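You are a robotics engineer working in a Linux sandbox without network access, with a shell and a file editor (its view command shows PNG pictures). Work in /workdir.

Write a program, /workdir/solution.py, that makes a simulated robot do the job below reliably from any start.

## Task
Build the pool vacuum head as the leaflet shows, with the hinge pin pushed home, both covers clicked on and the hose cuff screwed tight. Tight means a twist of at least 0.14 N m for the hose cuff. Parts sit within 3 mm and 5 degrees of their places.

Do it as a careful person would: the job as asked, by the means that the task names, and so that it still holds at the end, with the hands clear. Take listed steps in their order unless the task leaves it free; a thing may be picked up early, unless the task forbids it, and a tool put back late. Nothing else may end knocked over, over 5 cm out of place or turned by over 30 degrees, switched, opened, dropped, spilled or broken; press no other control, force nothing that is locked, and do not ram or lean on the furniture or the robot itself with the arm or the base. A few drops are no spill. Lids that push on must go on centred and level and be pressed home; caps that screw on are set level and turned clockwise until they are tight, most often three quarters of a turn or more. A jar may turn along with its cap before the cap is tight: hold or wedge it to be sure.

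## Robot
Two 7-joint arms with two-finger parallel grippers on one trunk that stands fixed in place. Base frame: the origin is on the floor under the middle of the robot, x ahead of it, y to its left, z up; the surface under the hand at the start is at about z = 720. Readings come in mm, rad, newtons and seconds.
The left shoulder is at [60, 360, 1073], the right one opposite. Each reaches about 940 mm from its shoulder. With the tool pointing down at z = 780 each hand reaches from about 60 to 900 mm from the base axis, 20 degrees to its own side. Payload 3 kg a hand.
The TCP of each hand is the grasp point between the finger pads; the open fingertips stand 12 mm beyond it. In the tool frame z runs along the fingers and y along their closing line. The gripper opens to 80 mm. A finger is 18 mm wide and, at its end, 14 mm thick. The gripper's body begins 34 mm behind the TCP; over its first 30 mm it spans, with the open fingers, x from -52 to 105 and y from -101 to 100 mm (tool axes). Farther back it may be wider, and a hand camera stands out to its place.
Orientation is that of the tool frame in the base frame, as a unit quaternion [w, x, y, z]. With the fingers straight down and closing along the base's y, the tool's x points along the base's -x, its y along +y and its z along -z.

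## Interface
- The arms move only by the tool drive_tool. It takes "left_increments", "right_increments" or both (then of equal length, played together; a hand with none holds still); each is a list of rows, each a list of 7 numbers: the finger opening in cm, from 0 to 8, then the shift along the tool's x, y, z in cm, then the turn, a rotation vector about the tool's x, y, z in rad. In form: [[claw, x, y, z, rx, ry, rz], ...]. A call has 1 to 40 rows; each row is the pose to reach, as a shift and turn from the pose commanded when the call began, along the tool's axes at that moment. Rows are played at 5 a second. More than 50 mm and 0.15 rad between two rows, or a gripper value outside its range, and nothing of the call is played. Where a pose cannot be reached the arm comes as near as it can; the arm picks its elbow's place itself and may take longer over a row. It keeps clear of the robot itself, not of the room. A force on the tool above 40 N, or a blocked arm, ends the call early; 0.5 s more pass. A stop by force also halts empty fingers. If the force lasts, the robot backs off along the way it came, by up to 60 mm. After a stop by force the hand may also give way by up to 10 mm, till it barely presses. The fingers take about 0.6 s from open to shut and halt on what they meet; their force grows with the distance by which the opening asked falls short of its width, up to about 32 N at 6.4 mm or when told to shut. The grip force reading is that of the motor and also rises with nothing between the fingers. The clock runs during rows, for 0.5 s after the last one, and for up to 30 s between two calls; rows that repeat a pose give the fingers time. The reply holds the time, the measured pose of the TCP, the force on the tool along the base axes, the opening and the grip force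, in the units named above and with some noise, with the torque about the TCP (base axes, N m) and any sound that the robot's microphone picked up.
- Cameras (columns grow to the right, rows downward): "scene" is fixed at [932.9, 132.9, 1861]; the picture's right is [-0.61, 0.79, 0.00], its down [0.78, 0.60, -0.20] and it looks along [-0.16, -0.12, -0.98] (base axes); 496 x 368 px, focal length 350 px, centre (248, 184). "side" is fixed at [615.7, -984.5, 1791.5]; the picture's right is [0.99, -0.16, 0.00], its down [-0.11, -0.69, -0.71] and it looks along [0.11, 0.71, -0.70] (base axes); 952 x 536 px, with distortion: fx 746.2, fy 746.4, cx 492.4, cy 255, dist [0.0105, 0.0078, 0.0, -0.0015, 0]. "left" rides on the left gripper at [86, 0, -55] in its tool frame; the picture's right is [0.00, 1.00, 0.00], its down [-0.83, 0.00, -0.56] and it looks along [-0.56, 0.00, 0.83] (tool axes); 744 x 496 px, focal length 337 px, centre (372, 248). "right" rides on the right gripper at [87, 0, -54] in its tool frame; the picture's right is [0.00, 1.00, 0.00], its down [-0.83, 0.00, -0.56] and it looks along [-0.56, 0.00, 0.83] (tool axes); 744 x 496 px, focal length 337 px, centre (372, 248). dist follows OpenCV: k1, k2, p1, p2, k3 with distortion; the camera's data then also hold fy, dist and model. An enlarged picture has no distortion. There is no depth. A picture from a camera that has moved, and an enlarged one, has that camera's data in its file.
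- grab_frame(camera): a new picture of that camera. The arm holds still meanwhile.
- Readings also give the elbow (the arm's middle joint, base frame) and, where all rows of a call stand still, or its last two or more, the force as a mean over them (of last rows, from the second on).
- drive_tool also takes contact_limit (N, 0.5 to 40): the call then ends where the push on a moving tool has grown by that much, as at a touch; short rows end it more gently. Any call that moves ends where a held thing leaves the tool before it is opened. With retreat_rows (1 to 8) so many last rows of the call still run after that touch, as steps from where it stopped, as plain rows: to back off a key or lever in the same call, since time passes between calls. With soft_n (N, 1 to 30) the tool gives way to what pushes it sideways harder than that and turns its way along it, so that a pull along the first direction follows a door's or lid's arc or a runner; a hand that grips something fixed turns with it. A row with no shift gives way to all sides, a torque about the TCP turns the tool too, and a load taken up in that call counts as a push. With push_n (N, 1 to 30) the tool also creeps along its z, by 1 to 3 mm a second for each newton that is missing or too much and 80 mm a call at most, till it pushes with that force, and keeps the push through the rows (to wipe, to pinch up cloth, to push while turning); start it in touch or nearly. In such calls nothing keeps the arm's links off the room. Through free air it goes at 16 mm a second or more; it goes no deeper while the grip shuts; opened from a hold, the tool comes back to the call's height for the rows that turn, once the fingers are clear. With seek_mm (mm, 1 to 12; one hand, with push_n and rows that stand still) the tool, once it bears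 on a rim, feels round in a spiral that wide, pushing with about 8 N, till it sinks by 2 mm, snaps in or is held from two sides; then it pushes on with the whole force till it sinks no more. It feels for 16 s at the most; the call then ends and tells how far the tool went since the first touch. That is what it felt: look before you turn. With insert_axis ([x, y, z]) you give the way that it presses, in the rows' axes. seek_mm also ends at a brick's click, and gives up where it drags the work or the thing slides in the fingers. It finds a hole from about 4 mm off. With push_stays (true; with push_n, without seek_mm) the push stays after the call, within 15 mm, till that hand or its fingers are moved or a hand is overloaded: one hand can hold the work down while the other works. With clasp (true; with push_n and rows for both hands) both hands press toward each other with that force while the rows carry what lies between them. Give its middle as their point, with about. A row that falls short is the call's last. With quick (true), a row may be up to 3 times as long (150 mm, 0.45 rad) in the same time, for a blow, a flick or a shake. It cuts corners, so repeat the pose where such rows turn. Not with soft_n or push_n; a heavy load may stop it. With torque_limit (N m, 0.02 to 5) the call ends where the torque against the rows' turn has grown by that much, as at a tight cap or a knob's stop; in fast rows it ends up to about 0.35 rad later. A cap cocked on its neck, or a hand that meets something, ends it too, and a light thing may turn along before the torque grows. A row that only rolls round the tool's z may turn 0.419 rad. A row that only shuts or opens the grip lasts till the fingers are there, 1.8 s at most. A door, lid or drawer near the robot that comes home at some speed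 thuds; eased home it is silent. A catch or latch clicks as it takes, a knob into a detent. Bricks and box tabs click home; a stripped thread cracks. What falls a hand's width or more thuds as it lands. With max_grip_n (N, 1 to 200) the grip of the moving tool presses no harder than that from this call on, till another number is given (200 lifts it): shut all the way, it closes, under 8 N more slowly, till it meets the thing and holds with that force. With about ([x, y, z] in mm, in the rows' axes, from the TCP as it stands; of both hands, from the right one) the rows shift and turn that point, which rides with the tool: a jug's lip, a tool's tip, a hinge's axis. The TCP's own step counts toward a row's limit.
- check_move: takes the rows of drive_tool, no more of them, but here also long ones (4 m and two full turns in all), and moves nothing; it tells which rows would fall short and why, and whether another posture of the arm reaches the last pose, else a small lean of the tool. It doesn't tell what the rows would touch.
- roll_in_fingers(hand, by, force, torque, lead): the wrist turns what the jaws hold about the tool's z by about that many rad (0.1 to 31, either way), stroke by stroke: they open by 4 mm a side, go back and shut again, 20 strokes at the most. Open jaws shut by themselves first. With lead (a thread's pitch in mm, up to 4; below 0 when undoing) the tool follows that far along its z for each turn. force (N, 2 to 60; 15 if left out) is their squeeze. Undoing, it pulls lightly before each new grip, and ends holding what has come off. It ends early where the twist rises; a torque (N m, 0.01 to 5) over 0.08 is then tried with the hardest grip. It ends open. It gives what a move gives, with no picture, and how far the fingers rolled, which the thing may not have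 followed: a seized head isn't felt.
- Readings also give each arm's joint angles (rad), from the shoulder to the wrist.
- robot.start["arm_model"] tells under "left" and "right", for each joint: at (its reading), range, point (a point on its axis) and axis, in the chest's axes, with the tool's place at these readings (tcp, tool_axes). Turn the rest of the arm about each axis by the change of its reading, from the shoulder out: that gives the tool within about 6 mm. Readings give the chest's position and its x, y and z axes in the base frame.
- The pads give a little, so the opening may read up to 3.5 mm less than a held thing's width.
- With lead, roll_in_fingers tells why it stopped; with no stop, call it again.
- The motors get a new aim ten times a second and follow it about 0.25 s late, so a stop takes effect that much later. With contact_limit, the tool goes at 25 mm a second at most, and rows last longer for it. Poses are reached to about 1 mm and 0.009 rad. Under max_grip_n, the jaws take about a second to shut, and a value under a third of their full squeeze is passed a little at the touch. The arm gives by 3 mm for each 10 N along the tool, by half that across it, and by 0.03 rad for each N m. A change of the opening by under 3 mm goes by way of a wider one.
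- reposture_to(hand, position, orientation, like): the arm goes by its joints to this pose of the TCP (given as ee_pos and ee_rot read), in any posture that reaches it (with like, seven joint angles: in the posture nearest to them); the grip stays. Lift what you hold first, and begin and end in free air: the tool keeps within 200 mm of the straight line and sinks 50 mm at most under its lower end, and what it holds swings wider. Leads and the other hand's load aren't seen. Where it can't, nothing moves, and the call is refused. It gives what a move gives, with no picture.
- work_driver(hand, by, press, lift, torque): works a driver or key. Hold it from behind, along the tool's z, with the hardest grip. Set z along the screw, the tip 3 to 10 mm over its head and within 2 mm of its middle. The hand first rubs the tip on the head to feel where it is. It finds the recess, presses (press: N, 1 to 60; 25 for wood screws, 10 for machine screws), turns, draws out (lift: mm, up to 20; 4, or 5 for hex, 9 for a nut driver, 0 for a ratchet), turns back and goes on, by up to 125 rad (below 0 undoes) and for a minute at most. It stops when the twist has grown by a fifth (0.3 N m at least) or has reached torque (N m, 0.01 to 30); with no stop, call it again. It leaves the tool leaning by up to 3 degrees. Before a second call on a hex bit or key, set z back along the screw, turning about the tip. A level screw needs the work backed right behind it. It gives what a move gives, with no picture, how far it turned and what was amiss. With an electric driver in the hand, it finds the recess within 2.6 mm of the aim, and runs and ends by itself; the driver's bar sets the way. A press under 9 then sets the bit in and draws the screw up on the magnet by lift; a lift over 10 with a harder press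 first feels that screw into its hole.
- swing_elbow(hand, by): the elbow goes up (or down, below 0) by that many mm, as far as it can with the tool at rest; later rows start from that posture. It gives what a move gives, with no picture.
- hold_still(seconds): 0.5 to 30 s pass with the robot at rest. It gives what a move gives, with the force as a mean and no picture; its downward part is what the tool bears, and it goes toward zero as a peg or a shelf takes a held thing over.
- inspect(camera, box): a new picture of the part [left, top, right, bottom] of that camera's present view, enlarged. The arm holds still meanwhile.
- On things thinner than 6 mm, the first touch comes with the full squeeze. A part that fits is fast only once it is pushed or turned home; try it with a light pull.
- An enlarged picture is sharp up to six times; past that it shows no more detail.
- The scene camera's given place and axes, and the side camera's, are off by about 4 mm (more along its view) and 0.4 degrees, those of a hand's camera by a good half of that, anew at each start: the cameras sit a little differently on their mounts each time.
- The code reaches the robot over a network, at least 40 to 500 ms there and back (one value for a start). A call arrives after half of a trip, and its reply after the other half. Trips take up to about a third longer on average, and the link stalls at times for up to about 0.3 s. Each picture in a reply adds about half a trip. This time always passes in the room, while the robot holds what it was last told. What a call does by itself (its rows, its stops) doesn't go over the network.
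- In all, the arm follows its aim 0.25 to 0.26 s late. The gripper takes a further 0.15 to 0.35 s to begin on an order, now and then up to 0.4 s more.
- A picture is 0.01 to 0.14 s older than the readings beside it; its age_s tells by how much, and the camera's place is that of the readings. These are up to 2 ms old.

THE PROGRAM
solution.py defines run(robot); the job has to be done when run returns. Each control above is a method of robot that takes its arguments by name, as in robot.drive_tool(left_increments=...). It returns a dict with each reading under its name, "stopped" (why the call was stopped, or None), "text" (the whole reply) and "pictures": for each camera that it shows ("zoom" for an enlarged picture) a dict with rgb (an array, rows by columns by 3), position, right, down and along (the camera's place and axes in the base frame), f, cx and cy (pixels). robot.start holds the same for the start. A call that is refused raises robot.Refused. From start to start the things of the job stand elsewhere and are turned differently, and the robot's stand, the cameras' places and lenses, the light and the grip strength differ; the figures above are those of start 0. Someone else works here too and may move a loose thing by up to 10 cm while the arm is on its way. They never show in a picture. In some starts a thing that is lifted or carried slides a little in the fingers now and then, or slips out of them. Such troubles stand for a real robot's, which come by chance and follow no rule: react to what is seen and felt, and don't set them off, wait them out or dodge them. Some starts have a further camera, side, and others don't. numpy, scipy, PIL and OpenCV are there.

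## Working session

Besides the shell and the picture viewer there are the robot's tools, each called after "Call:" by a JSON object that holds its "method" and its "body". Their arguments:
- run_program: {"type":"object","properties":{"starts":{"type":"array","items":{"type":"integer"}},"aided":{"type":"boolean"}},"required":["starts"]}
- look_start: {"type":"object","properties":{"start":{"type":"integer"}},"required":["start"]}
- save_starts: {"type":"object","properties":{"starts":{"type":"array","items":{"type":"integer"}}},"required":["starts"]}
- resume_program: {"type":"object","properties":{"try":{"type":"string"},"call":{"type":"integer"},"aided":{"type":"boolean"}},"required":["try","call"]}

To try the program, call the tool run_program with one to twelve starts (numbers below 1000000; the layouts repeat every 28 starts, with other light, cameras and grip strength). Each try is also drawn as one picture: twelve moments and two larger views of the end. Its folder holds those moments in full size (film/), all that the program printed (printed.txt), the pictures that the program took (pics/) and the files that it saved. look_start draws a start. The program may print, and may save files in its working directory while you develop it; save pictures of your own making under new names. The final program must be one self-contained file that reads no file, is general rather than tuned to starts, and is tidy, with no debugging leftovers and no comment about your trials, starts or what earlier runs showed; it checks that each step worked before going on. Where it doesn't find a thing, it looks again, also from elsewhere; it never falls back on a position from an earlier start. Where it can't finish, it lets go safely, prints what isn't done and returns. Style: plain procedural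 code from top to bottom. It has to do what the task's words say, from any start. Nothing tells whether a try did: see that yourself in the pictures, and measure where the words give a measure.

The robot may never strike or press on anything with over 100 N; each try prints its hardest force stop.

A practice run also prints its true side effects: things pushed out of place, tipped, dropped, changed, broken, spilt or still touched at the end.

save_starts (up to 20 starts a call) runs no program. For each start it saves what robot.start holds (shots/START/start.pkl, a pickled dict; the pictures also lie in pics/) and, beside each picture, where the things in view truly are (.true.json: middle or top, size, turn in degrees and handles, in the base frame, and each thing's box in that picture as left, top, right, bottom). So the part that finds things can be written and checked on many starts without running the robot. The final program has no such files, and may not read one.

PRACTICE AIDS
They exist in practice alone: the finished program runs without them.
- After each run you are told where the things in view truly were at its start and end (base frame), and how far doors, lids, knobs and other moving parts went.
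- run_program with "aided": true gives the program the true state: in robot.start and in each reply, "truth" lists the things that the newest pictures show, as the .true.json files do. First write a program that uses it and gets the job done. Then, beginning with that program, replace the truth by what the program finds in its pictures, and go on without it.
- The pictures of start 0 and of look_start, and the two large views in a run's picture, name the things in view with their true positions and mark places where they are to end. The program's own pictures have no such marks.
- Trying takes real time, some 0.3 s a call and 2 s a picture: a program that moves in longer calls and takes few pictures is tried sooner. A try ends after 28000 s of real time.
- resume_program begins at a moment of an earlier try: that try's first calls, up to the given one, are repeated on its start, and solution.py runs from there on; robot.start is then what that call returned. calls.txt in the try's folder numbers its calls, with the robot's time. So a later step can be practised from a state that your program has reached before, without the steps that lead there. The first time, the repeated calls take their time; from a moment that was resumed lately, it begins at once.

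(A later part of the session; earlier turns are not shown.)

```bash
cd /workdir; cat src/a_shapes.py src/b_see.py
```

```text
"""Builds the pool vacuum head as its leaflet shows.

Lengths are in mm and angles in degrees. A pose is a 4 x 4 matrix, in the base frame unless said otherwise.
Parts are found by their colour and outline, and measured by fitting their edges to the hand cameras' pictures.
"""
from bisect import insort
from contextlib import suppress
from functools import lru_cache
from itertools import product

import cv2
import numpy as np
from scipy.ndimage import gaussian_filter1d
from scipy.spatial import ConvexHull, KDTree
from scipy.spatial.transform import Rotation

X, Y, Z = np.eye(3)
LEVEL = np.eye(3)
DOWN = np.diag([-1.0, 1.0, -1.0])
SIDE = {'left': 1, 'right': -1}


# ---------------------------------------------------------------- Frames

def turn(axis, degrees=1):
    return Rotation.from_rotvec(np.asarray(axis, float) * np.radians(degrees)).as_matrix()


def frame(position=(0, 0, 0), rotation=LEVEL):
    pose = np.eye(4)
    pose[:3, :3], pose[:3, 3] = rotation, position
    return pose


def spin(axis, degrees):
    return frame(rotation=turn(axis, degrees))


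def raised(pose, height):
    return frame(height * Z) @ pose


def carry(pose, points):
    return np.asarray(points, float) @ pose[:3, :3].T + pose[:3, 3]


def inverse(pose):
    return frame(-pose[:3, :3].T @ pose[:3, 3], pose[:3, :3].T)


def unit(vectors):
    return vectors / (np.linalg.norm(vectors, axis=-1, keepdims=True) + 1e-12)


def offset(start, end):
    """The shift and the rotation vector that lead from one pose to another, along the axes of the first."""
    step = inverse(start) @ end
    return np.r_[step[:3, 3], Rotation.from_matrix(step[:3, :3]).as_rotvec(degrees=True)]


def nudged(pose, step):
    return pose @ frame(step[:3], turn(step[3:]))


def apart(start, end):
    """The distance and the angle between two poses."""
    return np.linalg.norm(offset(start, end).reshape(2, 3), axis=1)


# ---------------------------------------------------------------- Shapes: convex pieces, and points along their edges

def new_shape(spacing):
    return {'spacing': spacing, 'points': [], 'tangents': [], 'cones': [], 'hulls': []}


def add_line(shape, a, b):
    count = max(1, round(np.linalg.norm(b - a) / shape['spacing']))
    shape['points'] += list(a + np.outer((np.arange(count) + 0.5) / count, b - a))
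    shape['tangents'] += [unit(b - a)] * count


def add_loop(shape, corners):
    for a, b in zip(corners, np.roll(corners, 1, 0)):
        add_line(shape, a, b)


def spokes(axis, count):
    first = unit(np.cross(axis, Z if abs(axis[2]) < 0.9 else X))
    angles = np.arange(count) * 2 * np.pi / count
    return np.outer(np.cos(angles), first) + np.outer(np.sin(angles), np.cross(axis, first))


def add_ring(shape, centre, axis, radius):
    out = spokes(axis, max(8, round(2 * np.pi * radius / shape['spacing'])))
    shape['points'] += list(np.asarray(centre) + radius * out)
    shape['tangents'] += list(np.cross(axis, out))


def add_prism(shape, corners, sweep, edges=True):
    corners = np.asarray(corners, float)
    shape['hulls'].append(np.vstack([corners, corners + sweep]))
    if edges:
        add_loop(shape, corners)
        add_loop(shape, corners + sweep)
        for corner in corners:
            add_line(shape, corner, corner + sweep)


def rectangle(x0, x1, y0, y1, z):
    return np.array([[x0, y0, z], [x1, y0, z], [x1, y1, z], [x0, y1, z]], float)


def add_box(shape, x0, x1, y0, y1, z0, z1, edges=True):
    add_prism(shape, rectangle(x0, x1, y0, y1, z0), (z1 - z0) * Z, edges)


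def add_lathe(shape, origin, axis, profile):
    """A round piece; the profile lists (distance along the axis, radius)."""
    for along, radius in profile:
        add_ring(shape, origin + along * axis, axis, radius)
    for (t0, r0), (t1, r1) in zip(profile, profile[1:]):
        if t1 > t0:
            a, b, out = origin + t0 * axis, origin + t1 * axis, spokes(axis, 16)
            shape['cones'].append((a, b, r0, r1))
            shape['hulls'].append(np.vstack([a + r0 * out, b + r1 * out]))


def add_sheet(shape, half_x, half_y, corner, z0, z1, windows):
    """A flat piece with round corners and a grid of windows (x0, x1, y0, y1)."""
    quarter = [(half_x - corner + corner * np.cos(a), half_y - corner + corner * np.sin(a))
               for a in np.linspace(0, np.pi / 2, 5)]
    half = quarter + [(-x, y) for x, y in quarter[::-1]]
    rim = half + [(-x, -y) for x, y in half]
    for z in (z0, z1):
        add_loop(shape, np.array([(x, y, z) for x, y in rim]))
        for window in windows:
            add_loop(shape, rectangle(*window, z))
    xs = [-half_x, *sorted({x for window in windows for x in window[:2]}), half_x]
    ys = [-half_y, *sorted({y for window in windows for y in window[2:]}), half_y]
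    for y0, y1 in zip(ys[::2], ys[1::2]):
        corners = [(x, y) for x, y in rim if y0 - 0.01 < y < y1 + 0.01]
        corners += [(x, y) for x in (-half_x, half_x) for y in (y0, y1) if abs(y) < half_y]
        add_prism(shape, [(x, y, z0) for x, y in corners], (z1 - z0) * Z, False)
    for (y0, y1), (x0, x1) in product(zip(ys[1::2], ys[2::2]), zip(xs[::2], xs[1::2])):
        add_box(shape, x0, x1, y0, y1, z0, z1, False)


def finish(shape):
    """Adds the pieces' bounding planes, their corners and a skin of points on their faces."""
    chance = np.random.default_rng(0)
    hulls = [ConvexHull(corners) for corners in shape['hulls']]
    triangles = np.vstack([hull.points[hull.simplices] for hull in hulls])
    areas = np.linalg.norm(np.cross(triangles[:, 1] - triangles[:, 0], triangles[:, 2] - triangles[:, 0]), axis=1) / 2
    chosen = triangles[chance.choice(len(areas), int(areas.sum() / (2 * shape['spacing']) ** 2), p=areas / areas.sum())]
    shape['skin'] = np.einsum('nk,nkj->nj', chance.dirichlet((1, 1, 1), len(chosen)), chosen)
    shape['planes'] = [np.unique(hull.equations.round(4), axis=0) for hull in hulls]
    shape['points'], shape['tangents'] = np.array(shape['points']), np.array(shape['tangents'])
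    shape['corners'] = np.vstack(shape['hulls'])
    shape['middle'] = (shape['corners'].min(0) + shape['corners'].max(0)) / 2
    shape['radius'] = np.linalg.norm(shape['corners'] - shape['middle'], axis=1).max()
    return shape


def plate_shape():
    """The origin is on the table under the middle; x runs from the port to the handle's rest."""
    shape, top = new_shape(3), 14.1
    slots = list(product((-55, 55), (-100, 100)))
    add_sheet(shape, 90, 150, 14, 9.3, top, [(x - 23.6, x + 23.6, y - 11.3, y + 11.3) for x, y in slots])
    prong = [(4.6, top), (17.75, top), (12, 31.9), (6.25, 31.9), (4.6, 28.8)]
    for (x, y), side in product(slots, (-1, 1)):
        add_box(shape, x - 4.6, x + 4.6, y + side * 11.3, y + side * 18, top, 18.5)
        for end in (-1, 1):
            add_prism(shape, [(x + end * along, y + side * 11.3, z) for along, z in prong], side * 6.7 * Y)
    for y in (-131, -69, 69, 131):
        for side in (-1, 1):
            add_box(shape, -31.7, 31.7, y + side * 11, y + side * 13.65, top, 19.9, False)
            add_box(shape, side * 29, side * 31.7, y - 13.65, y + 13.65, top, 19.9, False)
        for z, (half_x, half_y) in product((top, 19.9), ((29, 11), (31.7, 13.65))):
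            add_loop(shape, rectangle(-half_x, half_x, y - half_y, y + half_y, z))
    for peg in ((-60, -67, 0), (60, -133, 0), (60, 67, 0), (-60, 133, 0)):
        add_lathe(shape, peg, Z, [(top, 6.45), (32.1, 6.45), (32.1, 3.95), (41, 3.95), (44.9, 2.2)])
    add_lathe(shape, (-52, 0, 0), Z, [(top, 21), (29.7, 21), (29.7, 17.76), (41.2, 17.76), (41.2, 14.5)])
    add_lathe(shape, (0, 0, 46.2), Y, [(-18.5, 4.5), (-18.5, 12), (-11, 12)])
    add_lathe(shape, (0, 0, 46.2), Y, [(11, 12), (21.7, 12)])
    for side in (-1, 1):
        add_box(shape, -11.8, 11.8, side * 11, side * 18.5, top, 44, False)
        add_box(shape, 78.4, 87.7, side * 14.7, side * 19.3, top, 43.9)
    add_box(shape, -14.3, 11.7, -11, 11, top, 34.9)
    add_box(shape, -14.3, -12, -11, 11, 34.9, 41, False)
    add_box(shape, 78.4, 87.7, -14.7, 14.7, top, 32.3)
    return finish(shape)


def handle_shape():
    """The origin is the middle of the eye; x runs along the tube and y through the eye."""
    shape = new_shape(2)
    add_lathe(shape, (0, 0, 0), Y, [(-10, 6.2), (-10, 11), (10, 11), (10, 6.2)])
    add_box(shape, 7, 34, -10, 10, -6.5, 6.5)
    add_lathe(shape, (0, 0, 0), X, [(28, 9), (40, 13.5), (103, 13.5), (128, 13.5)])
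    return finish(shape)


def pin_shape():
    """The origin is where the head meets the shaft, which runs along y."""
    shape = new_shape(1.5)
    add_lathe(shape, (0, 0, 0), Y, [(-24, 9.2), (-22.3, 10.4), (0, 10.4), (0, 3.9), (32, 3.9), (35, 2.3)])
    return finish(shape)


def wheel_shape():
    shape = new_shape(2)
    half = [(8, 22), (10, 20), (10, 16), (10, 4), (19, 4)]
    add_lathe(shape, (0, 0, 0), Y, [(-along, radius) for along, radius in half[::-1]] + half)
    return finish(shape)


def weight_shape():
    shape = new_shape(2)
    add_box(shape, -27.8, 27.8, -9.8, 9.8, -7.8, 7.8)
    return finish(shape)


def cover_shape():
    """The origin is the middle of the underside."""
    shape = new_shape(3)
    add_sheet(shape, 86, 46, 9.5, 0, 4, [(x - 22.5, x + 22.5, -11.6, 11.6) for x in (-55, 55)])
    for end in (-1, 1):
        add_ring(shape, (end * 60, -end * 33, 4), Z, 4.7)
    add_box(shape, -21.5, 21.5, -7, 7, 4, 21)
    return finish(shape)


def cuff_shape():
    """The origin is the middle of the nut's mouth."""
    shape = new_shape(2)
    add_lathe(shape, (0, 0, 0), Z, [(0, 23), (17.5, 23), (17.5, 19), (45, 19.3), (56, 19), (56, 15.45)])
    return finish(shape)


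def rest_shape():
    """The length of the wooden rest that lies under one wheel."""
    shape = new_shape(1.5)
    add_box(shape, -26, 26, -30, 30, 0, 10)
    return finish(shape)


@lru_cache
def hand_shape(gap):
    """The gripper in its tool frame: fingers, body, the box on its back, camera and wrist."""
    shape = new_shape(20)
    for side in (-1, 1):
        add_box(shape, -9, 9, side * gap / 2, side * (gap / 2 + 14), -10, 12)
        root = [(6, -8), (14, -4), (28, -27), (28, -40), (12, -40)]
        add_prism(shape, [(-10.5, side * (gap / 2 + out), z) for out, z in root], 21 * X)
    add_box(shape, -24, 24, -101, 101, -105, -35)
    add_box(shape, -53, -24, -19, 19, -105, -48)
    add_prism(shape, [(24, -15, -90), (96, -15, -45), (107, -15, -67), (24, -15, -110)], 30 * Y)
    add_box(shape, -50, 50, -90, 90, -240, -105)
    return finish(shape)


SHAPES = {'plate': plate_shape(), 'handle': handle_shape(), 'pin': pin_shape(), 'wheel': wheel_shape(),
          'weight': weight_shape(), 'cover': cover_shape(), 'cuff': cuff_shape(), 'rest': rest_shape()}


# ---------------------------------------------------------------- What the leaflet and the parts' shapes tell

def grips(point, width, depths, pitches, bearings=(LEVEL,), cost=0.0):
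    """Ways to hold a part: (cost, tool pose in the part's frame, width between the pads)."""
    return [(cost + k / 2, frame(point, bearing @ turn(Y, -pitch) @ DOWN) @ frame((0, 0, -depth)), width)
            for k, depth in enumerate(depths) for pitch in pitches for bearing in bearings]


def rolled(step, flip):
    return [turn(X, roll) @ turn(Z, flip) for roll in range(-90, 90, step)]


def twins(*turns):
    """The turns that leave a part looking the same, from (axis, number of steps round it)."""
    found = np.eye(4)[None]
    for axis, count in turns:
        found = np.array([spin(axis, 360 * k / count) @ twin for k in range(count) for twin in found])
    return found


# The seats on the plate, in the leaflet's order.
SEATS = {'handle': [(0, 0, 46.2)],
         'pin': [(0, -19, 46.2)],
         'wheel': [(55, 100, 22.6), (55, -100, 22.6), (-55, 100, 22.6), (-55, -100, 22.6)],
         'weight': [(0, -131, 22), (0, -69, 22), (0, 69, 22), (0, 131, 22)],
         'cover': [(0, -100, 32.1), (0, 100, 32.1)],
         'cuff': [(-52, 0, 37.2)]}
# From its seat: where a part starts its way in, and where it is let go.
ENTRY = {'handle': 26 * Z, 'pin': -40 * Y, 'wheel': 33 * Z, 'weight': 9 * Z, 'cover': 16 * Z, 'cuff': 8 * Z}
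RELEASE = {'handle': 0 * Z, 'pin': 0 * Y, 'wheel': 5.5 * Z, 'weight': 2.5 * Z, 'cover': 0 * Z, 'cuff': 0 * Z}
# Going in: how far past that place the hand aims, the force that stops it, and how far short the seat holds the part.
PRESS = {'handle': (1, 4, 2), 'pin': (1, 5, 22), 'wheel': (0, 4, 3), 'weight': (0, 4, 1.8), 'cover': (5, 10, 7),
         'cuff': (2, 4, 1.8)}
THREAD = 7   # how far the cuff sinks as it is screwed on
PRESSED = ('pin', 'cover')
TWINS = {'plate': twins(), 'handle': twins((X, 2)), 'pin': twins((Y, 90)), 'wheel': twins((Y, 45), (Z, 2)),
         'weight': twins((X, 2), (Z, 2)), 'cover': twins((Z, 2)), 'cuff': twins((Z, 24))}
AXES = {'pin': Y, 'wheel': Y, 'cuff': Z}
GRIPS = {
    'plate': grips((0, 1.6, 46.2), 40.4, (3,), range(-40, 41, 10), [LEVEL, turn(Z, 180)]),
    'pinned plate': grips((0, -10.6, 46.2), 64.8, (3, 7), range(-40, 41, 10), [LEVEL, turn(Z, 180)]),
    'handle': grips((57, 0, 0), 27, (4.5, 7), range(-20, 21, 10), rolled(6, 0))
    + grips((57, 0, 0), 27, (4.5, 7), range(-20, 21, 10), rolled(6, 180), cost=3),
    'pin': grips((0, -12, 0), 20.6, (5, 7, 9), (-10, 0, 10), [turn(Z, 90)])
    + grips((0, -12, 0), 20.6, (5, 7, 9), (-10, 0, 10), [turn(Z, -90)], cost=4),
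    'wheel': grips((0, 0, 0), 20, (19,), (0,)),
    'weight': grips((0, 0, 0), 20, (11,), range(-25, 26, 5))
    + grips((0, 0, 0), 56, (11, 5), range(-25, 26, 5), [turn(Z, 90)], cost=3),
    'cover': grips((0, 0, 20.5), 14, (0,), range(-25, 26, 5)),
    'cuff': grips((0, 0, 43), 38, (0,), range(-20, 21, 10))}
# Further ways to hold a part, good only for setting it aside.
SPARE_GRIPS = {
    'handle': [grip for along in (57, 100) for grip in
               grips((along, 0, 0), 27, (4.5, 8), range(-40, 41, 20), rolled(10, 0) + rolled(10, 180), cost=2)],
    'pin': [grip for along, width, cost in ((-12, 20.6, 2), (14, 8, 5), (28, 8, 5)) for grip in
            grips((0, along, 0), width, (5, 9), range(-90, 91, 15), [turn(Z, 90), turn(Z, -90)], cost)]
    + [grip for aside in (-5, 0, 5) for grip in grips((aside, 5.5, 0), 59, (5,), (0,), [LEVEL, turn(Z, 180)], 8)],
    'wheel': grips((0, 0, 0), 20, (24,), (0,)) + grips((0, 0, 0), 44, (0, 7), range(-80, 81, 10), [turn(Z, 90)], 3),
    'weight': [grip for along in (-18, 0, 18) for width, roll in ((20, 0), (16, 90)) for grip in
               grips((along, 0, 0), width, (11, 14), range(-90, 90, 10), [turn(X, roll)])]
    + grips((0, 0, 0), 56, (11, 5), range(-90, 90, 5), [turn(Z, 90)], cost=3),
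    'cover': grips((-12, 0, 20.5), 14, (0,), range(-50, 51, 5), [LEVEL, turn(Z, 180)]),
    'cuff': [grip for height, width in ((43, 38), (30, 38), (9, 46)) for grip in
             grips((0, 0, height), width, (0, 6), range(-180, 180, 15), cost=2)]}
# The turn on the table after which a part looks the same.
PERIODS = {'plate': 360, 'handle': 360, 'pin': 360, 'wheel': 180, 'weight': 180, 'cover': 180, 'cuff': 1}
< truncated lines 332-394 >
...'][:3, 2]
    eye = picture['camera'][:3, 3]
    return eye + rays * (height - eye[2]) / np.minimum(rays[..., 2:], -1e-3)


def outline(picture, shape, pose, pieces=None):
    image = np.zeros(picture['size'][::-1], np.uint8)
    for corners in shape['hulls'][:pieces]:
        pixels = (project(picture, carry(pose, corners)) * 8).round().astype(np.int32)
        cv2.fillConvexPoly(image, cv2.convexHull(pixels), 1, shift=3)
    return image


def hidden(shape, pose, eye, points, margin, pieces=None):
    """Which points a shape, grown by the margin, hides from the eye."""
    back = inverse(pose)
    eye = carry(back, eye)
    rays = carry(back, points) - eye
    near = np.linalg.norm(np.cross(unit(rays), shape['middle'] - eye), axis=1) < shape['radius'] + 2
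    behind = np.zeros(len(points), bool)
    for planes in shape['planes'][:pieces] if near.any() else ():
        rate = planes[:, :3] @ rays[near].T
        cut = (margin - planes[:, :3] @ eye - planes[:, 3])[:, None] / np.where(rate == 0, 1e-12, rate)
        way_in, way_out = np.where(rate < 0, cut, 0).max(0), np.where(rate >= 0, cut, 1).min(0)
        behind[near] |= np.maximum(way_in, 0) < np.minimum(way_out, 1)
    return behind


def in_sight(picture, points, others):
    """Which points lie in the picture with neither the gripper nor another thing before them."""
    pixels, eye = project(picture, points), picture['camera'][:3, 3]
    keep = ((pixels > 4) & (pixels < picture['size'] - 5)).all(1)
    keep[keep] = ~hidden(picture['gripper'], picture['tool'], eye, points[keep], 1.0, 4)
    for kind, pose in others:
        keep[keep] = ~hidden(SHAPES[kind], pose, eye, points[keep], 0.5)
    return keep


def visible_edges(picture, kind, pose, others):
    """Points and tangents, in the part's frame, of the creases and outlines that the picture should show."""
    shape, eye = SHAPES[kind], carry(inverse(pose), picture['camera'][:3, 3])
    edges = {'spacing': shape['spacing'], 'points': [], 'tangents': []}
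    for a, b, r0, r1 in shape['cones']:
        axis = unit(b - a)
        along = (eye - a) @ axis
        across = eye - a - along * axis
        cosine = (r0 + (r1 - r0) * along / np.linalg.norm(b - a)) / (np.linalg.norm(across) + 1e-9)
        for sign in (-1, 1) if abs(cosine) < 0.98 else ():
            out = cosine * unit(across) + sign * np.sqrt(1 - cosine ** 2) * np.cross(axis, unit(across))
            add_line(edges, a + r0 * out, b + r1 * out)
    points, tangents = (np.vstack([shape[key], *edges[key]]) for key in ('points', 'tangents'))
    keep = abs(np.sum(unit(points - eye) * tangents, 1)) < 0.95
    keep[keep] = in_sight(picture, carry(pose, points[keep]), others)
    keep[keep] = ~hidden(shape, np.eye(4), eye, points[keep], -0.12)
    return points[keep], tangents[keep]


def edge_motion(picture, pose, centre, points, tangents):
    """The edge points' pixels and normals, and how far each moves along its normal as the part or the camera moves.

    The part moves along and about the axes of the centre frame; the camera along and about its own.
    """
    places, camera = carry(pose, points), picture['camera']
    pixels = project(picture, places)
    normals = unit(project(picture, carry(pose, points + 0.1 * tangents)) - pixels)[:, ::-1] * (1, -1)
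    pull = np.stack([np.sum((project(picture, places + 0.01 * axis) - pixels) * normals, 1) * 100 for axis in LEVEL], 1)
    rates = [np.c_[pull @ about[:3, :3], np.radians(np.cross(places - about[:3, 3], pull)) @ about[:3, :3]]
             for about in (centre, camera)]
    return pixels, normals, rates[0], -rates[1]


def edge_strength(picture, kind, pixels, normals, offsets):
    """The contrast at these offsets along each normal, where the part's colour is close by."""
    pitch = offsets[1] - offsets[0]
    spots = (pixels[:, None] + offsets[:, None] * normals[:, None]).astype(np.float32)
    along = (normals[:, None, ::-1] * (1, -1)).astype(np.float32)
    profile = sum(cv2.remap(picture['colour'], spots + slide * along, None, cv2.INTER_LINEAR,
                            borderMode=cv2.BORDER_REPLICATE) for slide in range(-2, 3)) / 5
    rise = gaussian_filter1d(profile, 0.6 / pitch + 0.2, axis=1, order=1, mode='nearest') / pitch
    allowed = cv2.dilate(picture['maybe'][kind].astype(np.uint8), np.ones((5, 5)))
    return np.linalg.norm(rise, axis=2) / (profile[..., 0] + 30) * cv2.remap(allowed, spots, None, cv2.INTER_NEAREST)


def crests(strength):
    """How clear an edge each local maximum of the contrast is, from 0 to 1."""
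    top = (strength >= np.roll(strength, 1, 1)) & (strength > np.roll(strength, -1, 1))
    top[:, [0, -1]] = False
    return top * np.clip((strength - 0.01) / (strength + 0.03), 0, 1)


def nearest_edges(picture, kind, pixels, normals, reach):
    """For each model point: how far off along its normal the likeliest edge is, and how clear that is."""
    offsets = np.arange(-reach - 2, reach + 2.1, 0.5)
    strength = edge_strength(picture, kind, pixels, normals, offsets)
    clear = crests(strength)
    best = (clear * np.exp(-(offsets / reach) ** 2)).argmax(1).clip(1, len(offsets) - 2)
    rows = np.arange(len(best))
    left, top, right = (strength[rows, best + k] for k in (-1, 0, 1))
    fine = np.clip((right - left) / np.maximum(2 * top - left - right, 1e-9), -1, 1) / 4
    return offsets[best] + fine, clear[rows, best]


def centre_frame(kind, pose, axes):
    return frame(carry(pose, SHAPES[kind]['middle']), axes)


def untwisted(kind, pose, like):
    """A round part's pose, turned about its own axis so that it is nearest to another."""
    if kind not in AXES:
        return pose
    old, new = like[:3, :3] @ AXES[kind], pose[:3, :3] @ AXES[kind]
    angle = np.degrees(np.arctan2(np.linalg.norm(np.cross(old, new)), old @ new))
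    return frame(pose[:3, 3], turn(unit(np.cross(old, new)), angle) @ like[:3, :3])


def slide_to_edges(pictures, kind, pose, spread, others, axes):
    """Tries many poses within the spread, from coarse to fine, and keeps the one with the most edges under it."""
    chance = np.random.default_rng(0)
    for scale in (1, 0.4, 0.15):
        steps = np.vstack([np.zeros(6), chance.normal(size=(2000, 6))])
        merit = -0.004 * scale * np.sum(steps ** 2, 1)
        steps = steps * spread * scale
        centre = centre_frame(kind, pose, axes)
        for picture in pictures:
            points, tangents = visible_edges(picture, kind, pose, others)
            if len(points) > 10:
                some = chance.permutation(len(points))[:400]
                pixels, normals, rates, _ = edge_motion(picture, pose, centre, points[some], tangents[some])
                moves = steps @ rates.T
                reach = int(np.clip(3 * moves.std(), 4, 60))
                clear = crests(edge_strength(picture, kind, pixels, normals, np.arange(-reach, reach + 1.0)))
                blur = max(0.8, reach / 16)
                clear = np.minimum(gaussian_filter1d(clear, blur, axis=1) * 2.5 * blur, 1)
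                merit += clear[np.arange(len(some)), (moves.round().astype(int) + reach).clip(0, 2 * reach)].mean(1)
        pose = nudged(centre, steps[merit.argmax()]) @ inverse(centre) @ pose
    return pose


def fit_edges(pictures, kind, pose, spread, others, axes=LEVEL, mount_spread=(1e-4,) * 6):
    """Fits a part's pose, and if asked the camera's mount, to the pictures' edges. Also gives the share that match.

    The spread tells how far off the pose may be, along and about the given axes.
    """
    first = pose
    pose = slide_to_edges(pictures, kind, pose, np.array(spread), others, axes)
    stiffness = 1 / np.r_[spread, mount_spread] ** 2
    for reach in (4, 3, 2, 2):
        centre = centre_frame(kind, pose, axes)
        moved = np.r_[offset(centre_frame(kind, first, axes), pose @ inverse(first) @ centre_frame(kind, first, axes)),
                      np.zeros(6)]
        rows = [np.zeros((0, 14))]
        for picture in pictures:
            points, tangents = visible_edges(picture, kind, pose, others)
            if len(points):
                pixels, normals, *rates = edge_motion(picture, pose, centre, points, tangents)
                grain = max(1, BEVEL * picture['f'] / np.linalg.norm(centre[:3, 3] - picture['camera'][:3, 3]))
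                gaps, clear = nearest_edges(picture, kind, pixels, normals, round(reach * grain))
                rows.append(np.c_[np.column_stack([*rates, gaps]) / grain, clear])
        rows = np.vstack(rows)
        if len(rows) < 20:
            return first, 0.0
        rates, gaps, clear, step = rows[:, :12], rows[:, 12], rows[:, 13], np.zeros(12)
        for _ in range(6):
            trust = 0.3 * clear / (1 + (4 * (gaps - rates @ step) / reach) ** 2)
            step = np.linalg.solve((rates.T * trust) @ rates + np.diag(stiffness),
                                   (rates.T * trust) @ gaps - stiffness * moved)
        pose = nudged(centre, step[:6]) @ inverse(centre) @ pose
        for picture in pictures:
            picture['camera'] = nudged(picture['camera'], step[6:])
    return untwisted(kind, pose, first), np.mean((abs(gaps - rates @ step) < 1.0) & (clear > 0.15))


def colour_share(picture, kind, pose, others):
    """The share of the part's visible surface that may have its colour in the picture."""
    points = carry(pose, SHAPES[kind]['skin'][:300])
    pixels = project(picture, points[in_sight(picture, points, others)]).round().astype(int)
    return picture['maybe'][kind][pixels[:, 1], pixels[:, 0]].mean() if len(pixels) > 10 else 0.0


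def resting(kind, rotation, spot, floor):
    """The part's pose when it lies on a floor, turned like this, with its middle over the spot."""
    shape = SHAPES[kind]
    lowest = 0 if kind == 'plate' else (shape['corners'] @ rotation[2]).min()
    return frame([*(spot[:2] - rotation[:2] @ shape['middle']), floor - lowest], rotation)


def guess_poses(picture, kind, mask, floor):
    """Slides the outline of the part, lying level, over the patches of a mask. Gives (match, pose) where it fits."""
    shape, guesses = SHAPES[kind], []
    lying = [resting(kind, turn(Z, yaw), np.zeros(2), floor) for yaw in range(0, PERIODS[kind], 10)]
    middles = [carry(pose, shape['middle']) for pose in lying]
    mask = cv2.morphologyEx(mask.astype(np.uint8), cv2.MORPH_OPEN, np.ones((3, 3)))
    _, labels, boxes, seeds = cv2.connectedComponentsWithStats(cv2.dilate(mask, np.ones((5, 5))))
    for label, ((x, y, wide, high, area), seed) in list(enumerate(zip(boxes, seeds)))[1:]:
        matches, pad = [], picture['size'].max()
        patch = np.pad((mask * (labels == label)).astype(np.float32), pad)
        for pose, middle in zip(lying, middles):
            drawn = outline(picture, shape, frame(on_level(picture, seed, middle[2]) - middle) @ pose)
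            if not 0 < 0.4 * drawn.sum() < area:
                break
            rim = max(2, round(np.sqrt(drawn.sum()) / 8))
            grown = cv2.dilate(drawn, np.ones((2 * rim + 1,) * 2))
            left, top, w, h = cv2.boundingRect(grown)
            inside, around = (image[top:top + h, left:left + w].astype(np.float32) for image in (drawn, grown - drawn))
            left, top = pad + x + left - round(seed[0]), pad + y + top - round(seed[1])
            matches.append(cv2.matchTemplate(patch[top:top + high + h - 1, left:left + wide + w - 1],
                                             inside / inside.sum() - around / max(around.sum(), 1), cv2.TM_CCORR))
        matches = np.array(matches)
        for _ in range(6 if len(matches) else 0):
            k, row, column = np.unravel_index(matches.argmax(), matches.shape)
            if matches[k, row, column] < 0.45:
                break
            spot = on_level(picture, np.array([x + column, y + row]), middles[k][2])
            guesses.append((matches[k, row, column], frame(spot - middles[k]) @ lying[k]))
            size = int(0.6 * shape['radius'] * picture['f'] / np.linalg.norm(spot - picture['camera'][:3, 3]))
            alike = [apart(lying[k], pose)[1] < 50 for pose in lying[:len(matches)]]
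            matches[alike, max(0, row - size):row + size, max(0, column - size):column + size] = 0
    return guesses


def support(pictures, votes, points):
    """How well each set of points agrees with the pictures' votes, from -1 to 1."""
    total = 0
    for picture, vote in zip(pictures, votes):
        column, row = np.moveaxis(project(picture, points).round().astype(int).clip(0, picture['size'] - 1), -1, 0)
        total = total + vote[row, column].mean(-1)
    return total / len(pictures)


def likely_spots(pictures, votes, table, spacing):
    """The points over the table at which the pictures' votes meet, the likeliest first."""
    near, far = WORK_AREA[0] + 20, WORK_AREA[2] - 20
    grid = np.mgrid[near[0]:far[0]:6, near[1]:far[1]:6, table + 8:table + 70:8].reshape(3, -1).T
    grid, spots = grid[headroom(grid, table) > 0], []
    scores = support(pictures, [cv2.GaussianBlur(vote, (0, 0), 4) for vote in votes], grid[:, None])
    scores -= (grid[:, 2] - table) / 500
    while len(spots) < 5 and scores.max() > 0.05:
        spots.append(grid[scores.argmax()])
        scores[np.linalg.norm(grid - spots[-1], axis=1) < spacing] = -1
    return spots


def twin_angles(kind, rotations, like):
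    """The angle from each rotation to the nearest one in which the part looks as it does in another."""
    traces = np.einsum('...ij,kij->...k', rotations, like @ TWINS[kind][:, :3, :3])
    return np.degrees(np.arccos(np.clip((traces.max(-1) - 1) / 2, -1, 1)))


def tumbled_poses(pictures, votes, kind, spot, table):
    """Lets many random poses near a spot climb toward the pictures' votes. Gives the best that differ."""
    shape, chance, count = SHAPES[kind], np.random.default_rng(0), 300
    points = shape['skin'][:80] - shape['middle']
    middles, rotations = spot + chance.normal(size=(count, 3)) * 10, Rotation.random(count, chance).as_matrix()
    merits = np.full(count, -9.0)
    for size in np.geomspace(1, 0.08, 120):
        new_middles = middles + chance.normal(size=(count, 3)) * size * shape['radius'] / 4
        new_rotations = turn(chance.normal(size=(count, 3)), size * 20) @ rotations
        placed = points @ new_rotations.transpose(0, 2, 1) + new_middles[:, None]
        lowest = new_middles[:, 2] + (new_rotations[:, 2] @ (shape['corners'] - shape['middle']).T).min(1)
        merit = support(pictures, votes, placed) - np.maximum(table - lowest, 0) / 20
        better = merit > merits
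        middles[better], rotations[better], merits[better] = new_middles[better], new_rotations[better], merit[better]
    poses, best = [], merits.max()
    while len(poses) < 8 and merits.max() > max(0.1, best - 0.25):
        k = merits.argmax()
        poses.append(frame(middles[k] - rotations[k] @ shape['middle'], rotations[k]))
        merits[twin_angles(kind, rotations, rotations[k]) < 20] = -9
    return poses
```

```bash
cd /workdir; sed -n 1,66p src/b_see.py; cat src/c_move.py
```

```text
# ---------------------------------------------------------------- Seeing

CONTRAST = np.array([[0.3, 0.5, 0.2], [0.8, 0, -0.8], [-0.5, 1, -0.5]], np.float32)
TONE = np.array([[1, 0, -1], [-0.5, 1, -0.5], [1 / 3, 1 / 3, 1 / 3]], np.float32)   # warm, green, bright
GREY = ('handle', 'wheel', 'weight', 'cuff')
WORK_AREA = rectangle(545, 1010, -520, 560, 0)
BEVEL = 0.6   # the parts' edges are rounded, so that even close by they show no more exactly than this


def headroom(points, table):
    """How far points are above the table, and above the leaflet and stock that stand behind the parts."""
    x, y, z = np.moveaxis(points, -1, 0)
    return z - table - 1.4 * np.maximum(x - np.where(abs(y - 50) < 290, 940, 1000), 0)


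def tool_pose(reading, hand):
    return frame(reading[hand + '_ee_pos'], Rotation.from_quat(np.roll(reading[hand + '_ee_rot'], -1)).as_matrix())


def listed_camera(shot):
    return frame(shot['position'], Rotation.from_matrix(np.c_[shot['right'], shot['down'], shot['along']]).as_matrix())


def take_picture(job, hand):
    """A new picture: where it was taken from, and which pixels have which part's colour."""
    shot = job['robot'].grab_frame(camera=hand)['pictures'][hand]
    rgb, tool = shot['rgb'].astype(np.float32), listed_camera(shot) @ inverse(job['listed mount'][hand])
    job['tool'][hand] = tool
    picture = {'hand': hand, 'tool': tool, 'camera': tool @ job['mount'][hand], 'f': shot['f'],
               'centre': np.array([shot['cx'], shot['cy']]) - 0.5, 'size': np.array(rgb.shape[1::-1]),
               'gripper': hand_shape(round(job['reading'][hand + '_finger_gap']) + 3),
               'colour': cv2.GaussianBlur(rgb @ CONTRAST.T, (0, 0), 0.7)}
    tone = np.log(cv2.GaussianBlur(rgb, (0, 0), 0.8) + 4) @ TONE.T
    pixels = np.stack(np.meshgrid(*map(np.arange, picture['size'])), -1)
    ground = on_level(picture, pixels, job['table'])
    picture['area'] = ((ground > WORK_AREA[0]) & (ground < WORK_AREA[2]))[..., :2].all(-1)
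    picture['area'] &= cv2.dilate(outline(picture, picture['gripper'], tool, 4), np.ones((7, 7))) == 0
    picture['open area'] = picture['area'] & (headroom(ground, job['table']) > -10)
    if hand not in job['wood']:
        job['wood'][hand] = np.median(tone[picture['area']], axis=0)
    warm, green, bright = np.moveaxis(tone - job['wood'][hand], -1, 0)
    wood = picture['area'] & (abs(warm) < 0.1) & (abs(green) < 0.1)
    bright = bright - (np.median(bright[wood]) if wood.mean() > 0.03 else 0)
    blue, yellow, red = warm < -0.95, (warm > 0.5) & (green > 0.2), (warm > 0.2) & (green < -0.2)
    plain = ~(blue | yellow | red)
    grey = plain & ((warm < -0.15) | (warm < -0.05) & (bright < -0.6))
    picture['sure'] = {'plate': blue, 'cover': yellow, 'pin': red, 'cuff': grey, 'wheel': grey & (bright < 0.5),
                       'weight': grey & (bright < 0.35), 'handle': grey & (bright > -0.4)}
    picture['maybe'] = {**dict.fromkeys(GREY, plain), 'plate': blue, 'cover': yellow, 'pin': red}
    return picture


def project(picture, points):
    seen = (points - picture['camera'][:3, 3]) @ picture['camera'][:3, :3]
    return seen[..., :2] / np.maximum(seen[..., 2:], 1.0) * picture['f'] + picture['centre']


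def on_level(picture, pixels, height):
    """Where the rays through these pixels meet a level plane."""
    slopes = (pixels - picture['centre']) / picture['f']
    rays = slopes @ picture['camera'][:3, :2].T + picture['camera'][:3, 2]
    eye = picture['camera'][:3, 3]
    return eye + rays * (height - eye[2]) / np.minimum(rays[..., 2:], -1e-3)



# ---------------------------------------------------------------- Moving

ROW_UNITS = np.array([0.1, 0.1, 0.1, *np.radians([1, 1, 1])])
CLEAR_HEIGHT = 75
GIVE = 0.3   # mm by which the arm yields to a newton along the tool


def from_shoulder(job, hand, points):
    return points - job['chest'] - (60, 360 * SIDE[hand], 0)


def wrist_roll(job, hand, poses):
    """The tool's heading, and how far that is from the middle of the wrist's range."""
    way = from_shoulder(job, hand, poses[..., :3, 3])
    heading = np.degrees(np.arctan2(-poses[..., 1, 0] - poses[..., 0, 1], poses[..., 1, 1] - poses[..., 0, 0]))
    middle = np.degrees(np.arctan2(way[..., 1], way[..., 0])) - 45 * SIDE[hand]
    roll = (heading - middle + 180) % 360 - 180
    return middle + roll, roll


def strain(job, hand, poses):
    """How awkward each tool pose is for the arm; infinite where it is out of reach."""
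    way = from_shoulder(job, hand, poses[..., :3, 3] - 207 * poses[..., :3, 2])
    outward = np.sum(unit(way[..., :2]) * poses[..., :2, 2], -1)
    along = np.sum(way * poses[..., :3, 2], -1)
    stretch = np.hypot(along, np.sqrt(np.maximum(np.sum(way ** 2, -1) - along ** 2, 0)) - 88)
    lean = np.degrees(np.arccos(np.clip(-poses[..., 2, 2], -1, 1)))
    roll = abs(wrist_roll(job, hand, poses)[1])
    cost = (lean / 20) ** 2 + (roll / 90) ** 2 + (np.maximum(stretch - 680, 0) / 15) ** 2
    return np.where((stretch > 708) | (lean > 55) | (outward > 0.68) | (roll > 150), np.inf, cost)


def glide(job, hand, start, end, step=40):
    """The poses on a straight way from start to end, turning the way round that the wrist can."""
    ends = []
    for pose in (start, end):
        heading = wrist_roll(job, hand, pose)[0]
        lean = Rotation.from_matrix(pose[:3, :3] @ DOWN @ turn(Z, -heading)).as_rotvec(degrees=True)
        ends.append(np.r_[pose[:3, 3], lean, heading])
    change = ends[1] - ends[0]
    count = int(max(np.linalg.norm(change[:3]) / step, (np.linalg.norm(change[3:6]) + abs(change[6])) / 7)) + 1
    return [frame(at[:3], turn(at[3:6]) @ turn(Z, at[6]) @ DOWN) for at in np.linspace(*ends, count + 1)[1:]]


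def rows_for(job, hand, poses):
    rows = [[job['gap'][hand] / 10, *(offset(job['aim'][hand], pose) * ROW_UNITS)] for pose in poses]
    return {hand + '_increments': np.round(rows, 5).tolist()}


def drive(job, hand, poses, **options):
    """Plays the poses, and keeps track of the pose that the arm aims at. Tells whether it got to the end."""
    for first in range(0, len(poses), 24):
        some = glide(job, hand, job['aim'][hand], poses[first], 48) + poses[first + 1:first + 24]
        job['reading'] = job['robot'].drive_tool(**rows_for(job, hand, some), **options)
        job['tool'][hand] = tool_pose(job['reading'], hand)
        missed = offset(some[-1], job['tool'][hand])
        settled = first + 24 >= len(poses)
        stopped = job['reading']['stopped'] or 'out of reach' in job['reading']['text']
        trust = 1 if stopped or 'push_n' in options or np.linalg.norm(missed[:3]) > 2.5 and settled else 0.5
        job['aim'][hand] = nudged(some[-1], trust * missed)
        if 'push_n' in options:
            job['aim'][hand] = raised(job['aim'][hand], -GIVE * job['reading'][hand + '_force'][2])
        if stopped:
            return False
    return True


def move(job, hand, goal, step=40, **options):
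    return drive(job, hand, glide(job, hand, job['aim'][hand], goal, step) + [goal] * 2, **options)


def lifted_clear(job, hand, pose):
    """The pose, raised till the hand and what it holds are above everything on the table."""
    held = [carry(thing['place'], SHAPES[thing['kind']]['corners']) for thing in things_on(job, hand)]
    points, table = carry(pose, np.vstack([hand_shape(80)['corners'], *held])), job['table']
    return raised(pose, max(0, table + CLEAR_HEIGHT - points[:, 2].min(), 5 - headroom(points, table).min()))


def way_over(job, hand, start, goal):
    """The poses that lead up, over everything on the table, and down to the goal."""
    corners = [start, *(lifted_clear(job, hand, pose) for pose in [start, *glide(job, hand, start, goal, 35)]), goal]
    return [pose for a, b in zip(corners, corners[1:]) if apart(a, b).max() > 0.01
            for pose in glide(job, hand, a, b, 45)] + [goal] * 2


def travel(job, hand, goal):
    return drive(job, hand, way_over(job, hand, job['aim'][hand], goal))


def park(job, hand):
    """Takes the hand to its own side: back beside the trunk, or over the table if it holds something."""
    rest = frame((620 if things_on(job, hand) else 450, 420 * SIDE[hand], job['table'] + 280), DOWN)
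    if apart(job['aim'][hand], rest).max() > 20:
        travel(job, hand, rest)


def unwind(job, hand):
    """Returns an arm whose elbow has drifted aside to the posture that it started in, where the robot allows."""
    robot = job['robot']
    if abs(job['reading'][hand + '_joint angles'][2]) > 0.7 and not things_on(job, hand):
        park(job, hand)
        with suppress(robot.Refused):
            job['reading'] = robot.reposture_to(hand=hand, position=list(job['reading'][hand + '_ee_pos']),
                                                orientation=list(job['reading'][hand + '_ee_rot']),
                                                like=job['posture'][hand])
            job['aim'][hand] = job['tool'][hand] = tool_pose(job['reading'], hand)


def make_room(job, hand):
    """Gets one arm ready for work, and the other out of its way."""
    park(job, 'left' if hand == 'right' else 'right')
    unwind(job, hand)


def set_fingers(job, hand, gap):
    """Opens or shuts the fingers, and gives the gap that they come to."""
    job['gap'][hand] = min(gap, 80)
    drive(job, hand, [job['aim'][hand]] * 4)
    return job['reading'][hand + '_finger_gap']


def view_of(job, hand, target, distance, heading=0, pitch=0):
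    """The tool pose from which the camera sees the target, a little above the picture's middle."""
    rotation, mount = turn(Z, heading) @ turn(Y, -pitch) @ DOWN, job['mount'][hand]
    return frame(target - rotation @ carry(mount, distance * unit(np.array([0, -0.15, 1]))), rotation)


def look_round(job, target, distance):
    """Close pictures of a spot from up to three sides, by the hand on its side."""
    hand, pictures = 'left' if target[1] > 0 else 'right', []
    make_room(job, hand)
    for heading in (-70, 0, 70):
        views = [lifted_clear(job, hand, view_of(job, hand, target, distance + extra, heading - 30 * SIDE[hand], pitch))
                 for pitch, extra in ((0, 0), (20, 70))]
        views = [view for view in views if strain(job, hand, view) < np.inf]
        if views:
            travel(job, hand, views[0])
            pictures.append(take_picture(job, hand))
    return pictures
```

```bash
cd /workdir; cat src/d_find.py
```

```text
# ---------------------------------------------------------------- Keeping track of the parts
# A thing has a kind, is on the table, on the plate or in a hand, and has its place in the frame of that.

COUNTS = {'plate': 1, **{kind: len(seats) for kind, seats in SEATS.items()}}
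MATCH = 0.45
# How far off a part may be from where it is thought to be: shifts along, and turns about, three axes.
STEADY = [(2, 2, 0.3, 0.1, 0.1, 1), (6, 6, 0.5, 0.3, 0.3, 3)]
LYING = [(4, 4, 0.15, 0.2, 0.2, 5), (12, 12, 0.4, 0.6, 0.6, 15)]
ASKEW = [(4, 4, 2, 2, 2, 5), (10, 10, 6, 8, 8, 15)]
HELD = [(0.5, 0.8, 0.5, 0.5, 0.5, 0.7), (0.5, 0.8, 5, 0.5, 0.7, 0.7), (3, 0.8, 4, 1.5, 6, 1.5), (8, 1, 10, 4, 18, 4)]
SET_DOWN = {'handle': (2, 1, 1, 3, 2, 2), 'pin': (0.5, 3, 0.5, 0.5, 0.5, 0.5), 'wheel': (2, 1, 3, 3, 3, 3),
            'weight': (1.5, 1.5, 3, 6, 6, 3), 'cover': (1, 1, 3, 2, 2, 1), 'cuff': (1, 1, 2, 3, 3, 3)}
# Rounds of views that cover the table, as (hand, x, y, heading); later rounds look from elsewhere.
SURVEYS = [[('left', 640, 260, 0), ('right', 640, -260, 0)],
           [('left', 700, 380, -20), ('left', 600, 90, 0), ('right', 700, -360, 20), ('right', 600, -90, 0)],
           [('left', 660, 200, 70), ('left', 700, 250, -80), ('right', 660, -200, -70), ('right', 700, -250, 80)]]


class Unfinished(Exception):
    """The job cannot go on."""


def base_of(job, on):
    if on in SIDE:
        return job['tool'][on]
    return pose_of(job, job['plate']) if on == 'plate' else np.eye(4)


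def pose_of(job, thing):
    return base_of(job, thing['on']) @ thing['place']


def middle_of(job, thing):
    return carry(pose_of(job, thing), SHAPES[thing['kind']]['middle'])


def attach(job, thing, on, pose):
    thing.update(on=on, place=inverse(base_of(job, on)) @ pose)


def things_on(job, on):
    return [thing for thing in job['things'] if thing['on'] == on]


def one_of(job, kind):
    return next(thing for thing in job['things'] if thing['kind'] == kind)


def others_than(job, thing):
    return [(other['kind'], pose_of(job, other)) for other in job['things'] if other is not thing]


def forget(job, thing):
    job['things'] = [other for other in job['things'] if other is not thing]


def lacking(job):
    have = [thing['kind'] for thing in job['things']]
    return [kind for kind, count in COUNTS.items() if have.count(kind) < count]


def over_plate(job, point):
    return (abs(carry(inverse(pose_of(job, job['plate'])), point)[:2]) < (100, 160)).all()


def measure(job, pictures, thing, spreads, axes=LEVEL):
    """Corrects a thing's place by the pictures, and tells whether it is there.

    The spreads grow wider. A wider one has to match clearly better; the widest is tried only if no other matches.
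    """
    kind, start, others, needed = thing['kind'], pose_of(job, thing), others_than(job, thing), MATCH
    for spread in spreads:
        if needed == MATCH or needed < 0.9 and spread is not spreads[-1]:
            pose, share = fit_edges(pictures, kind, start, spread, others, axes)
            if share > needed and any(colour_share(picture, kind, pose, others) > 0.55 for picture in pictures):
                attach(job, thing, thing['on'], pose)
                needed = share + 0.1
    return needed > MATCH


def measure_resting(job, pictures, thing):
    kind = thing['kind']
    if thing['on'] == 'table':
        return measure(job, pictures, thing, ASKEW if kind == 'wheel' else LYING)
    spreads = np.outer((0.25, 1, 3), SET_DOWN[kind])[len(pictures) > 1:].tolist()
    return measure(job, pictures, thing, spreads, pose_of(job, job['plate'])[:3, :3])


def measure_held(job, picture, plan):
    """Measures a part in the fingers. One picture tells little of its distance, so that counts only after a slip."""
    thing = plan['thing']
    thing['place'] = plan['gripped']
    if not measure(job, [picture], thing, HELD, picture['tool'][:3, :3]):
        return False
    middle, was = (carry(place, SHAPES[thing['kind']]['middle']) for place in (thing['place'], plan['gripped']))
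    ray = unit(middle - job['mount'][picture['hand']][:3, 3])
    along = (middle - was) @ ray
    if abs(along) < 3 and np.linalg.norm(middle - was - along * ray) < 1.5:
        thing['place'] = frame(-0.85 * along * ray) @ thing['place']
    else:
        plan['gripped'] = thing['place']
    return True


def known_outlines(job, picture, kinds=SEATS):
    """The pixels that the known parts of these kinds account for."""
    known = np.zeros(picture['size'][::-1], np.uint8)
    for kind, pose in others_than(job, None):
        if kind in kinds:
            known |= outline(picture, SHAPES[kind], pose)
    return known > 0


def find_plate(job, pictures):
    """Looks for the plate, with whatever sits on it."""
    plate, found = job['plate'], []
    kinds = {'plate'} | {thing['kind'] for thing in things_on(job, 'plate')}
    for picture in pictures:
        mask = np.any([picture['sure'][kind] for kind in kinds], axis=0) & picture['area']
        for match, pose in guess_poses(picture, 'plate', mask, job['table']):
            plate['place'] = pose
            pose, share = fit_edges([picture], 'plate', pose, LYING[0], others_than(job, plate))
            found.append((match + share, pose))
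    score, pose = max(found, key=lambda sighting: sighting[0], default=(0, plate['place']))
    plate['place'] = pose
    if score > 1.25:
        job['things'].append(plate)


def find_level(job, pictures):
    """Looks for the lacking parts where they lie level on the table. Gives those that it finds."""
    found, added = [], []
    for picture, kind in product(pictures, lacking(job)):
        mask = picture['sure'][kind] & picture['area'] & ~known_outlines(job, picture)
        floor, spread = (job['table'] + 5, ASKEW[0]) if kind == 'wheel' else (job['table'], LYING[0])
        for match, pose in guess_poses(picture, kind, mask, floor):
            pose, share = fit_edges([picture], kind, pose, spread, others_than(job, None))
            found.append((match + share, {'kind': kind, 'on': 'table', 'place': pose}, picture))
    for score, thing, picture in sorted(found, key=lambda sighting: -sighting[0]):
        drawn = outline(picture, SHAPES[thing['kind']], thing['place']) > 0
        if score > 1.25 and thing['kind'] in lacking(job) and known_outlines(job, picture)[drawn].mean() < 0.45:
            job['things'].append(thing)
            added.append(thing)
    return added


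def votes_for(job, pictures, kind):
    """For each pixel: 1 if it has the part's colour, -1 if it has not, and 0 if a known part may be the reason."""
    votes = []
    for picture in pictures:
        known, alike = (cv2.dilate(known_outlines(job, picture, kinds).astype(np.uint8), np.ones((5, 5))) > 0
                        for kinds in (SEATS, GREY if kind in GREY else [kind]))
        vote = np.where(picture['sure'][kind], 1.0 * ~alike, -1.0 * ~known) * picture['open area']
        votes.append(np.pad(vote[1:-1, 1:-1], 1).astype(np.float32))
    return votes


def find_tumbled(job, kind, spot, guesses=()):
    """Looks closely at a spot for a part that lies any way up, or on other things."""
    pictures, others = look_round(job, spot, 150 + 1.5 * SHAPES[kind]['radius']), others_than(job, None)
    if not pictures:
        return
    votes, found = votes_for(job, pictures, kind), []
    for pose in [*guesses, *tumbled_poses(pictures, votes, kind, spot, job['table'])]:
        for spread in ((4, 4, 4, 8, 8, 8), (2, 2, 2, 4, 4, 4)):
            pose, share = fit_edges(pictures, kind, pose, spread, others)
        middle = carry(pose, SHAPES[kind]['middle'])
        lowest = carry(pose, SHAPES[kind]['corners'])[:, 2].min() - job['table']
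        if -3 < lowest < (70 if over_plate(job, middle) else 25) and headroom(middle, job['table']) > 0:
            found.append((share, support(pictures, votes, carry(pose, SHAPES[kind]['skin'][:300])), pose))
    share, backing, pose = max(found, key=lambda sighting: sighting[0] + sighting[1] / 2, default=(0, 0, None))
    if share > MATCH + 0.05 and backing > 0.15:
        thing = {'kind': kind}
        attach(job, thing, 'plate' if over_plate(job, carry(pose, SHAPES[kind]['middle'])) else 'table', pose)
        job['things'].append(thing)


def find_again(job, thing):
    forget(job, thing)
    find_tumbled(job, thing['kind'], middle_of(job, thing), [pose_of(job, thing)])


def covered(job, thing):
    return thing['kind'] in ('wheel', 'weight') and any(
        other['kind'] == 'cover' and np.linalg.norm(middle_of(job, other) - middle_of(job, thing)) < 65
        for other in job['things'])


def inspect(job):
    """Measures the plate and the parts on it from several sides, and forgets what is not there."""
    pictures = look_round(job, middle_of(job, job['plate']), 250)
    if not measure(job, pictures, job['plate'], STEADY):
        forget(job, job['plate'])
        return
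    for thing in things_on(job, 'plate'):
        if not (covered(job, thing) or measure_resting(job, pictures, thing)):
            forget(job, thing)


def take_round(job, views):
    pictures = []
    for hand, x, y, heading in views:
        if abs(y) < 230 or abs(job['aim']['left' if hand == 'right' else 'right'][1, 3]) < 230:
            make_room(job, hand)
        travel(job, hand, frame((x, y, job['table'] + 290), turn(Z, heading) @ DOWN))
        pictures.append(take_picture(job, hand))
    return pictures


def survey(job):
    """Checks that the plate and all parts are where they were, and searches for those that are not."""
    first_time, pictures = not job['things'], []
    for views in SURVEYS:
        fresh = take_round(job, views)
        for thing in () if pictures else things_on(job, 'table'):
            if not any(measure(job, [picture], thing, LYING[:1]) for picture in fresh):
                forget(job, thing)
        pictures += fresh
        if 'plate' in lacking(job):
            find_plate(job, fresh)
        if 'plate' in lacking(job):
            continue
        for thing in find_level(job, fresh):
            if not first_time:
                find_again(job, thing)
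        for kind in () if first_time and views is SURVEYS[0] else lacking(job):
            votes = votes_for(job, pictures, kind)
            for spot in likely_spots(pictures, votes, job['table'], SHAPES[kind]['radius'] + 20):
                if kind in lacking(job):
                    find_tumbled(job, kind, spot)
        if not lacking(job):
            break
    if 'plate' not in lacking(job) and things_on(job, 'plate'):
        inspect(job)


def find_all(job):
    for _ in range(3):
        if lacking(job):
            survey(job)
    if lacking(job):
        raise Unfinished('cannot find the ' + ' and the '.join(lacking(job)))


def calibrate(job, hand):
    """Measures how the camera really sits on the hand, and the table's height, from views round the plate."""
    plate, pictures = job['plate'], []
    make_room(job, hand)
    target = carry(plate['place'], (0, 40 * SIDE[hand], 20))
    for heading, pitch, distance in ((0, 0, 260), (0, 25, 240), (70, 0, 220), (0, -20, 200), (-70, 0, 220)):
        travel(job, hand, view_of(job, hand, target, distance, heading - 30 * SIDE[hand], pitch))
        pictures.append(take_picture(job, hand))
    for spread in ((3, 3, 3, 0.1, 0.1, 1), (1, 1, 3, 0.1, 0.1, 0.3)):
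        pose, share = fit_edges(pictures, 'plate', plate['place'], spread, others_than(job, plate),
                                mount_spread=(2, 2, 3, 0.3, 0.3, 0.3))
    if share < 0.5:
        return False
    for thing in job['things']:
        thing['place'] = raised(thing['place'], pose[2, 3] - job['table'])
    plate['place'], job['table'] = pose, pose[2, 3]
    job['mount'][hand] = inverse(pictures[0]['tool']) @ pictures[0]['camera']
    return True
```

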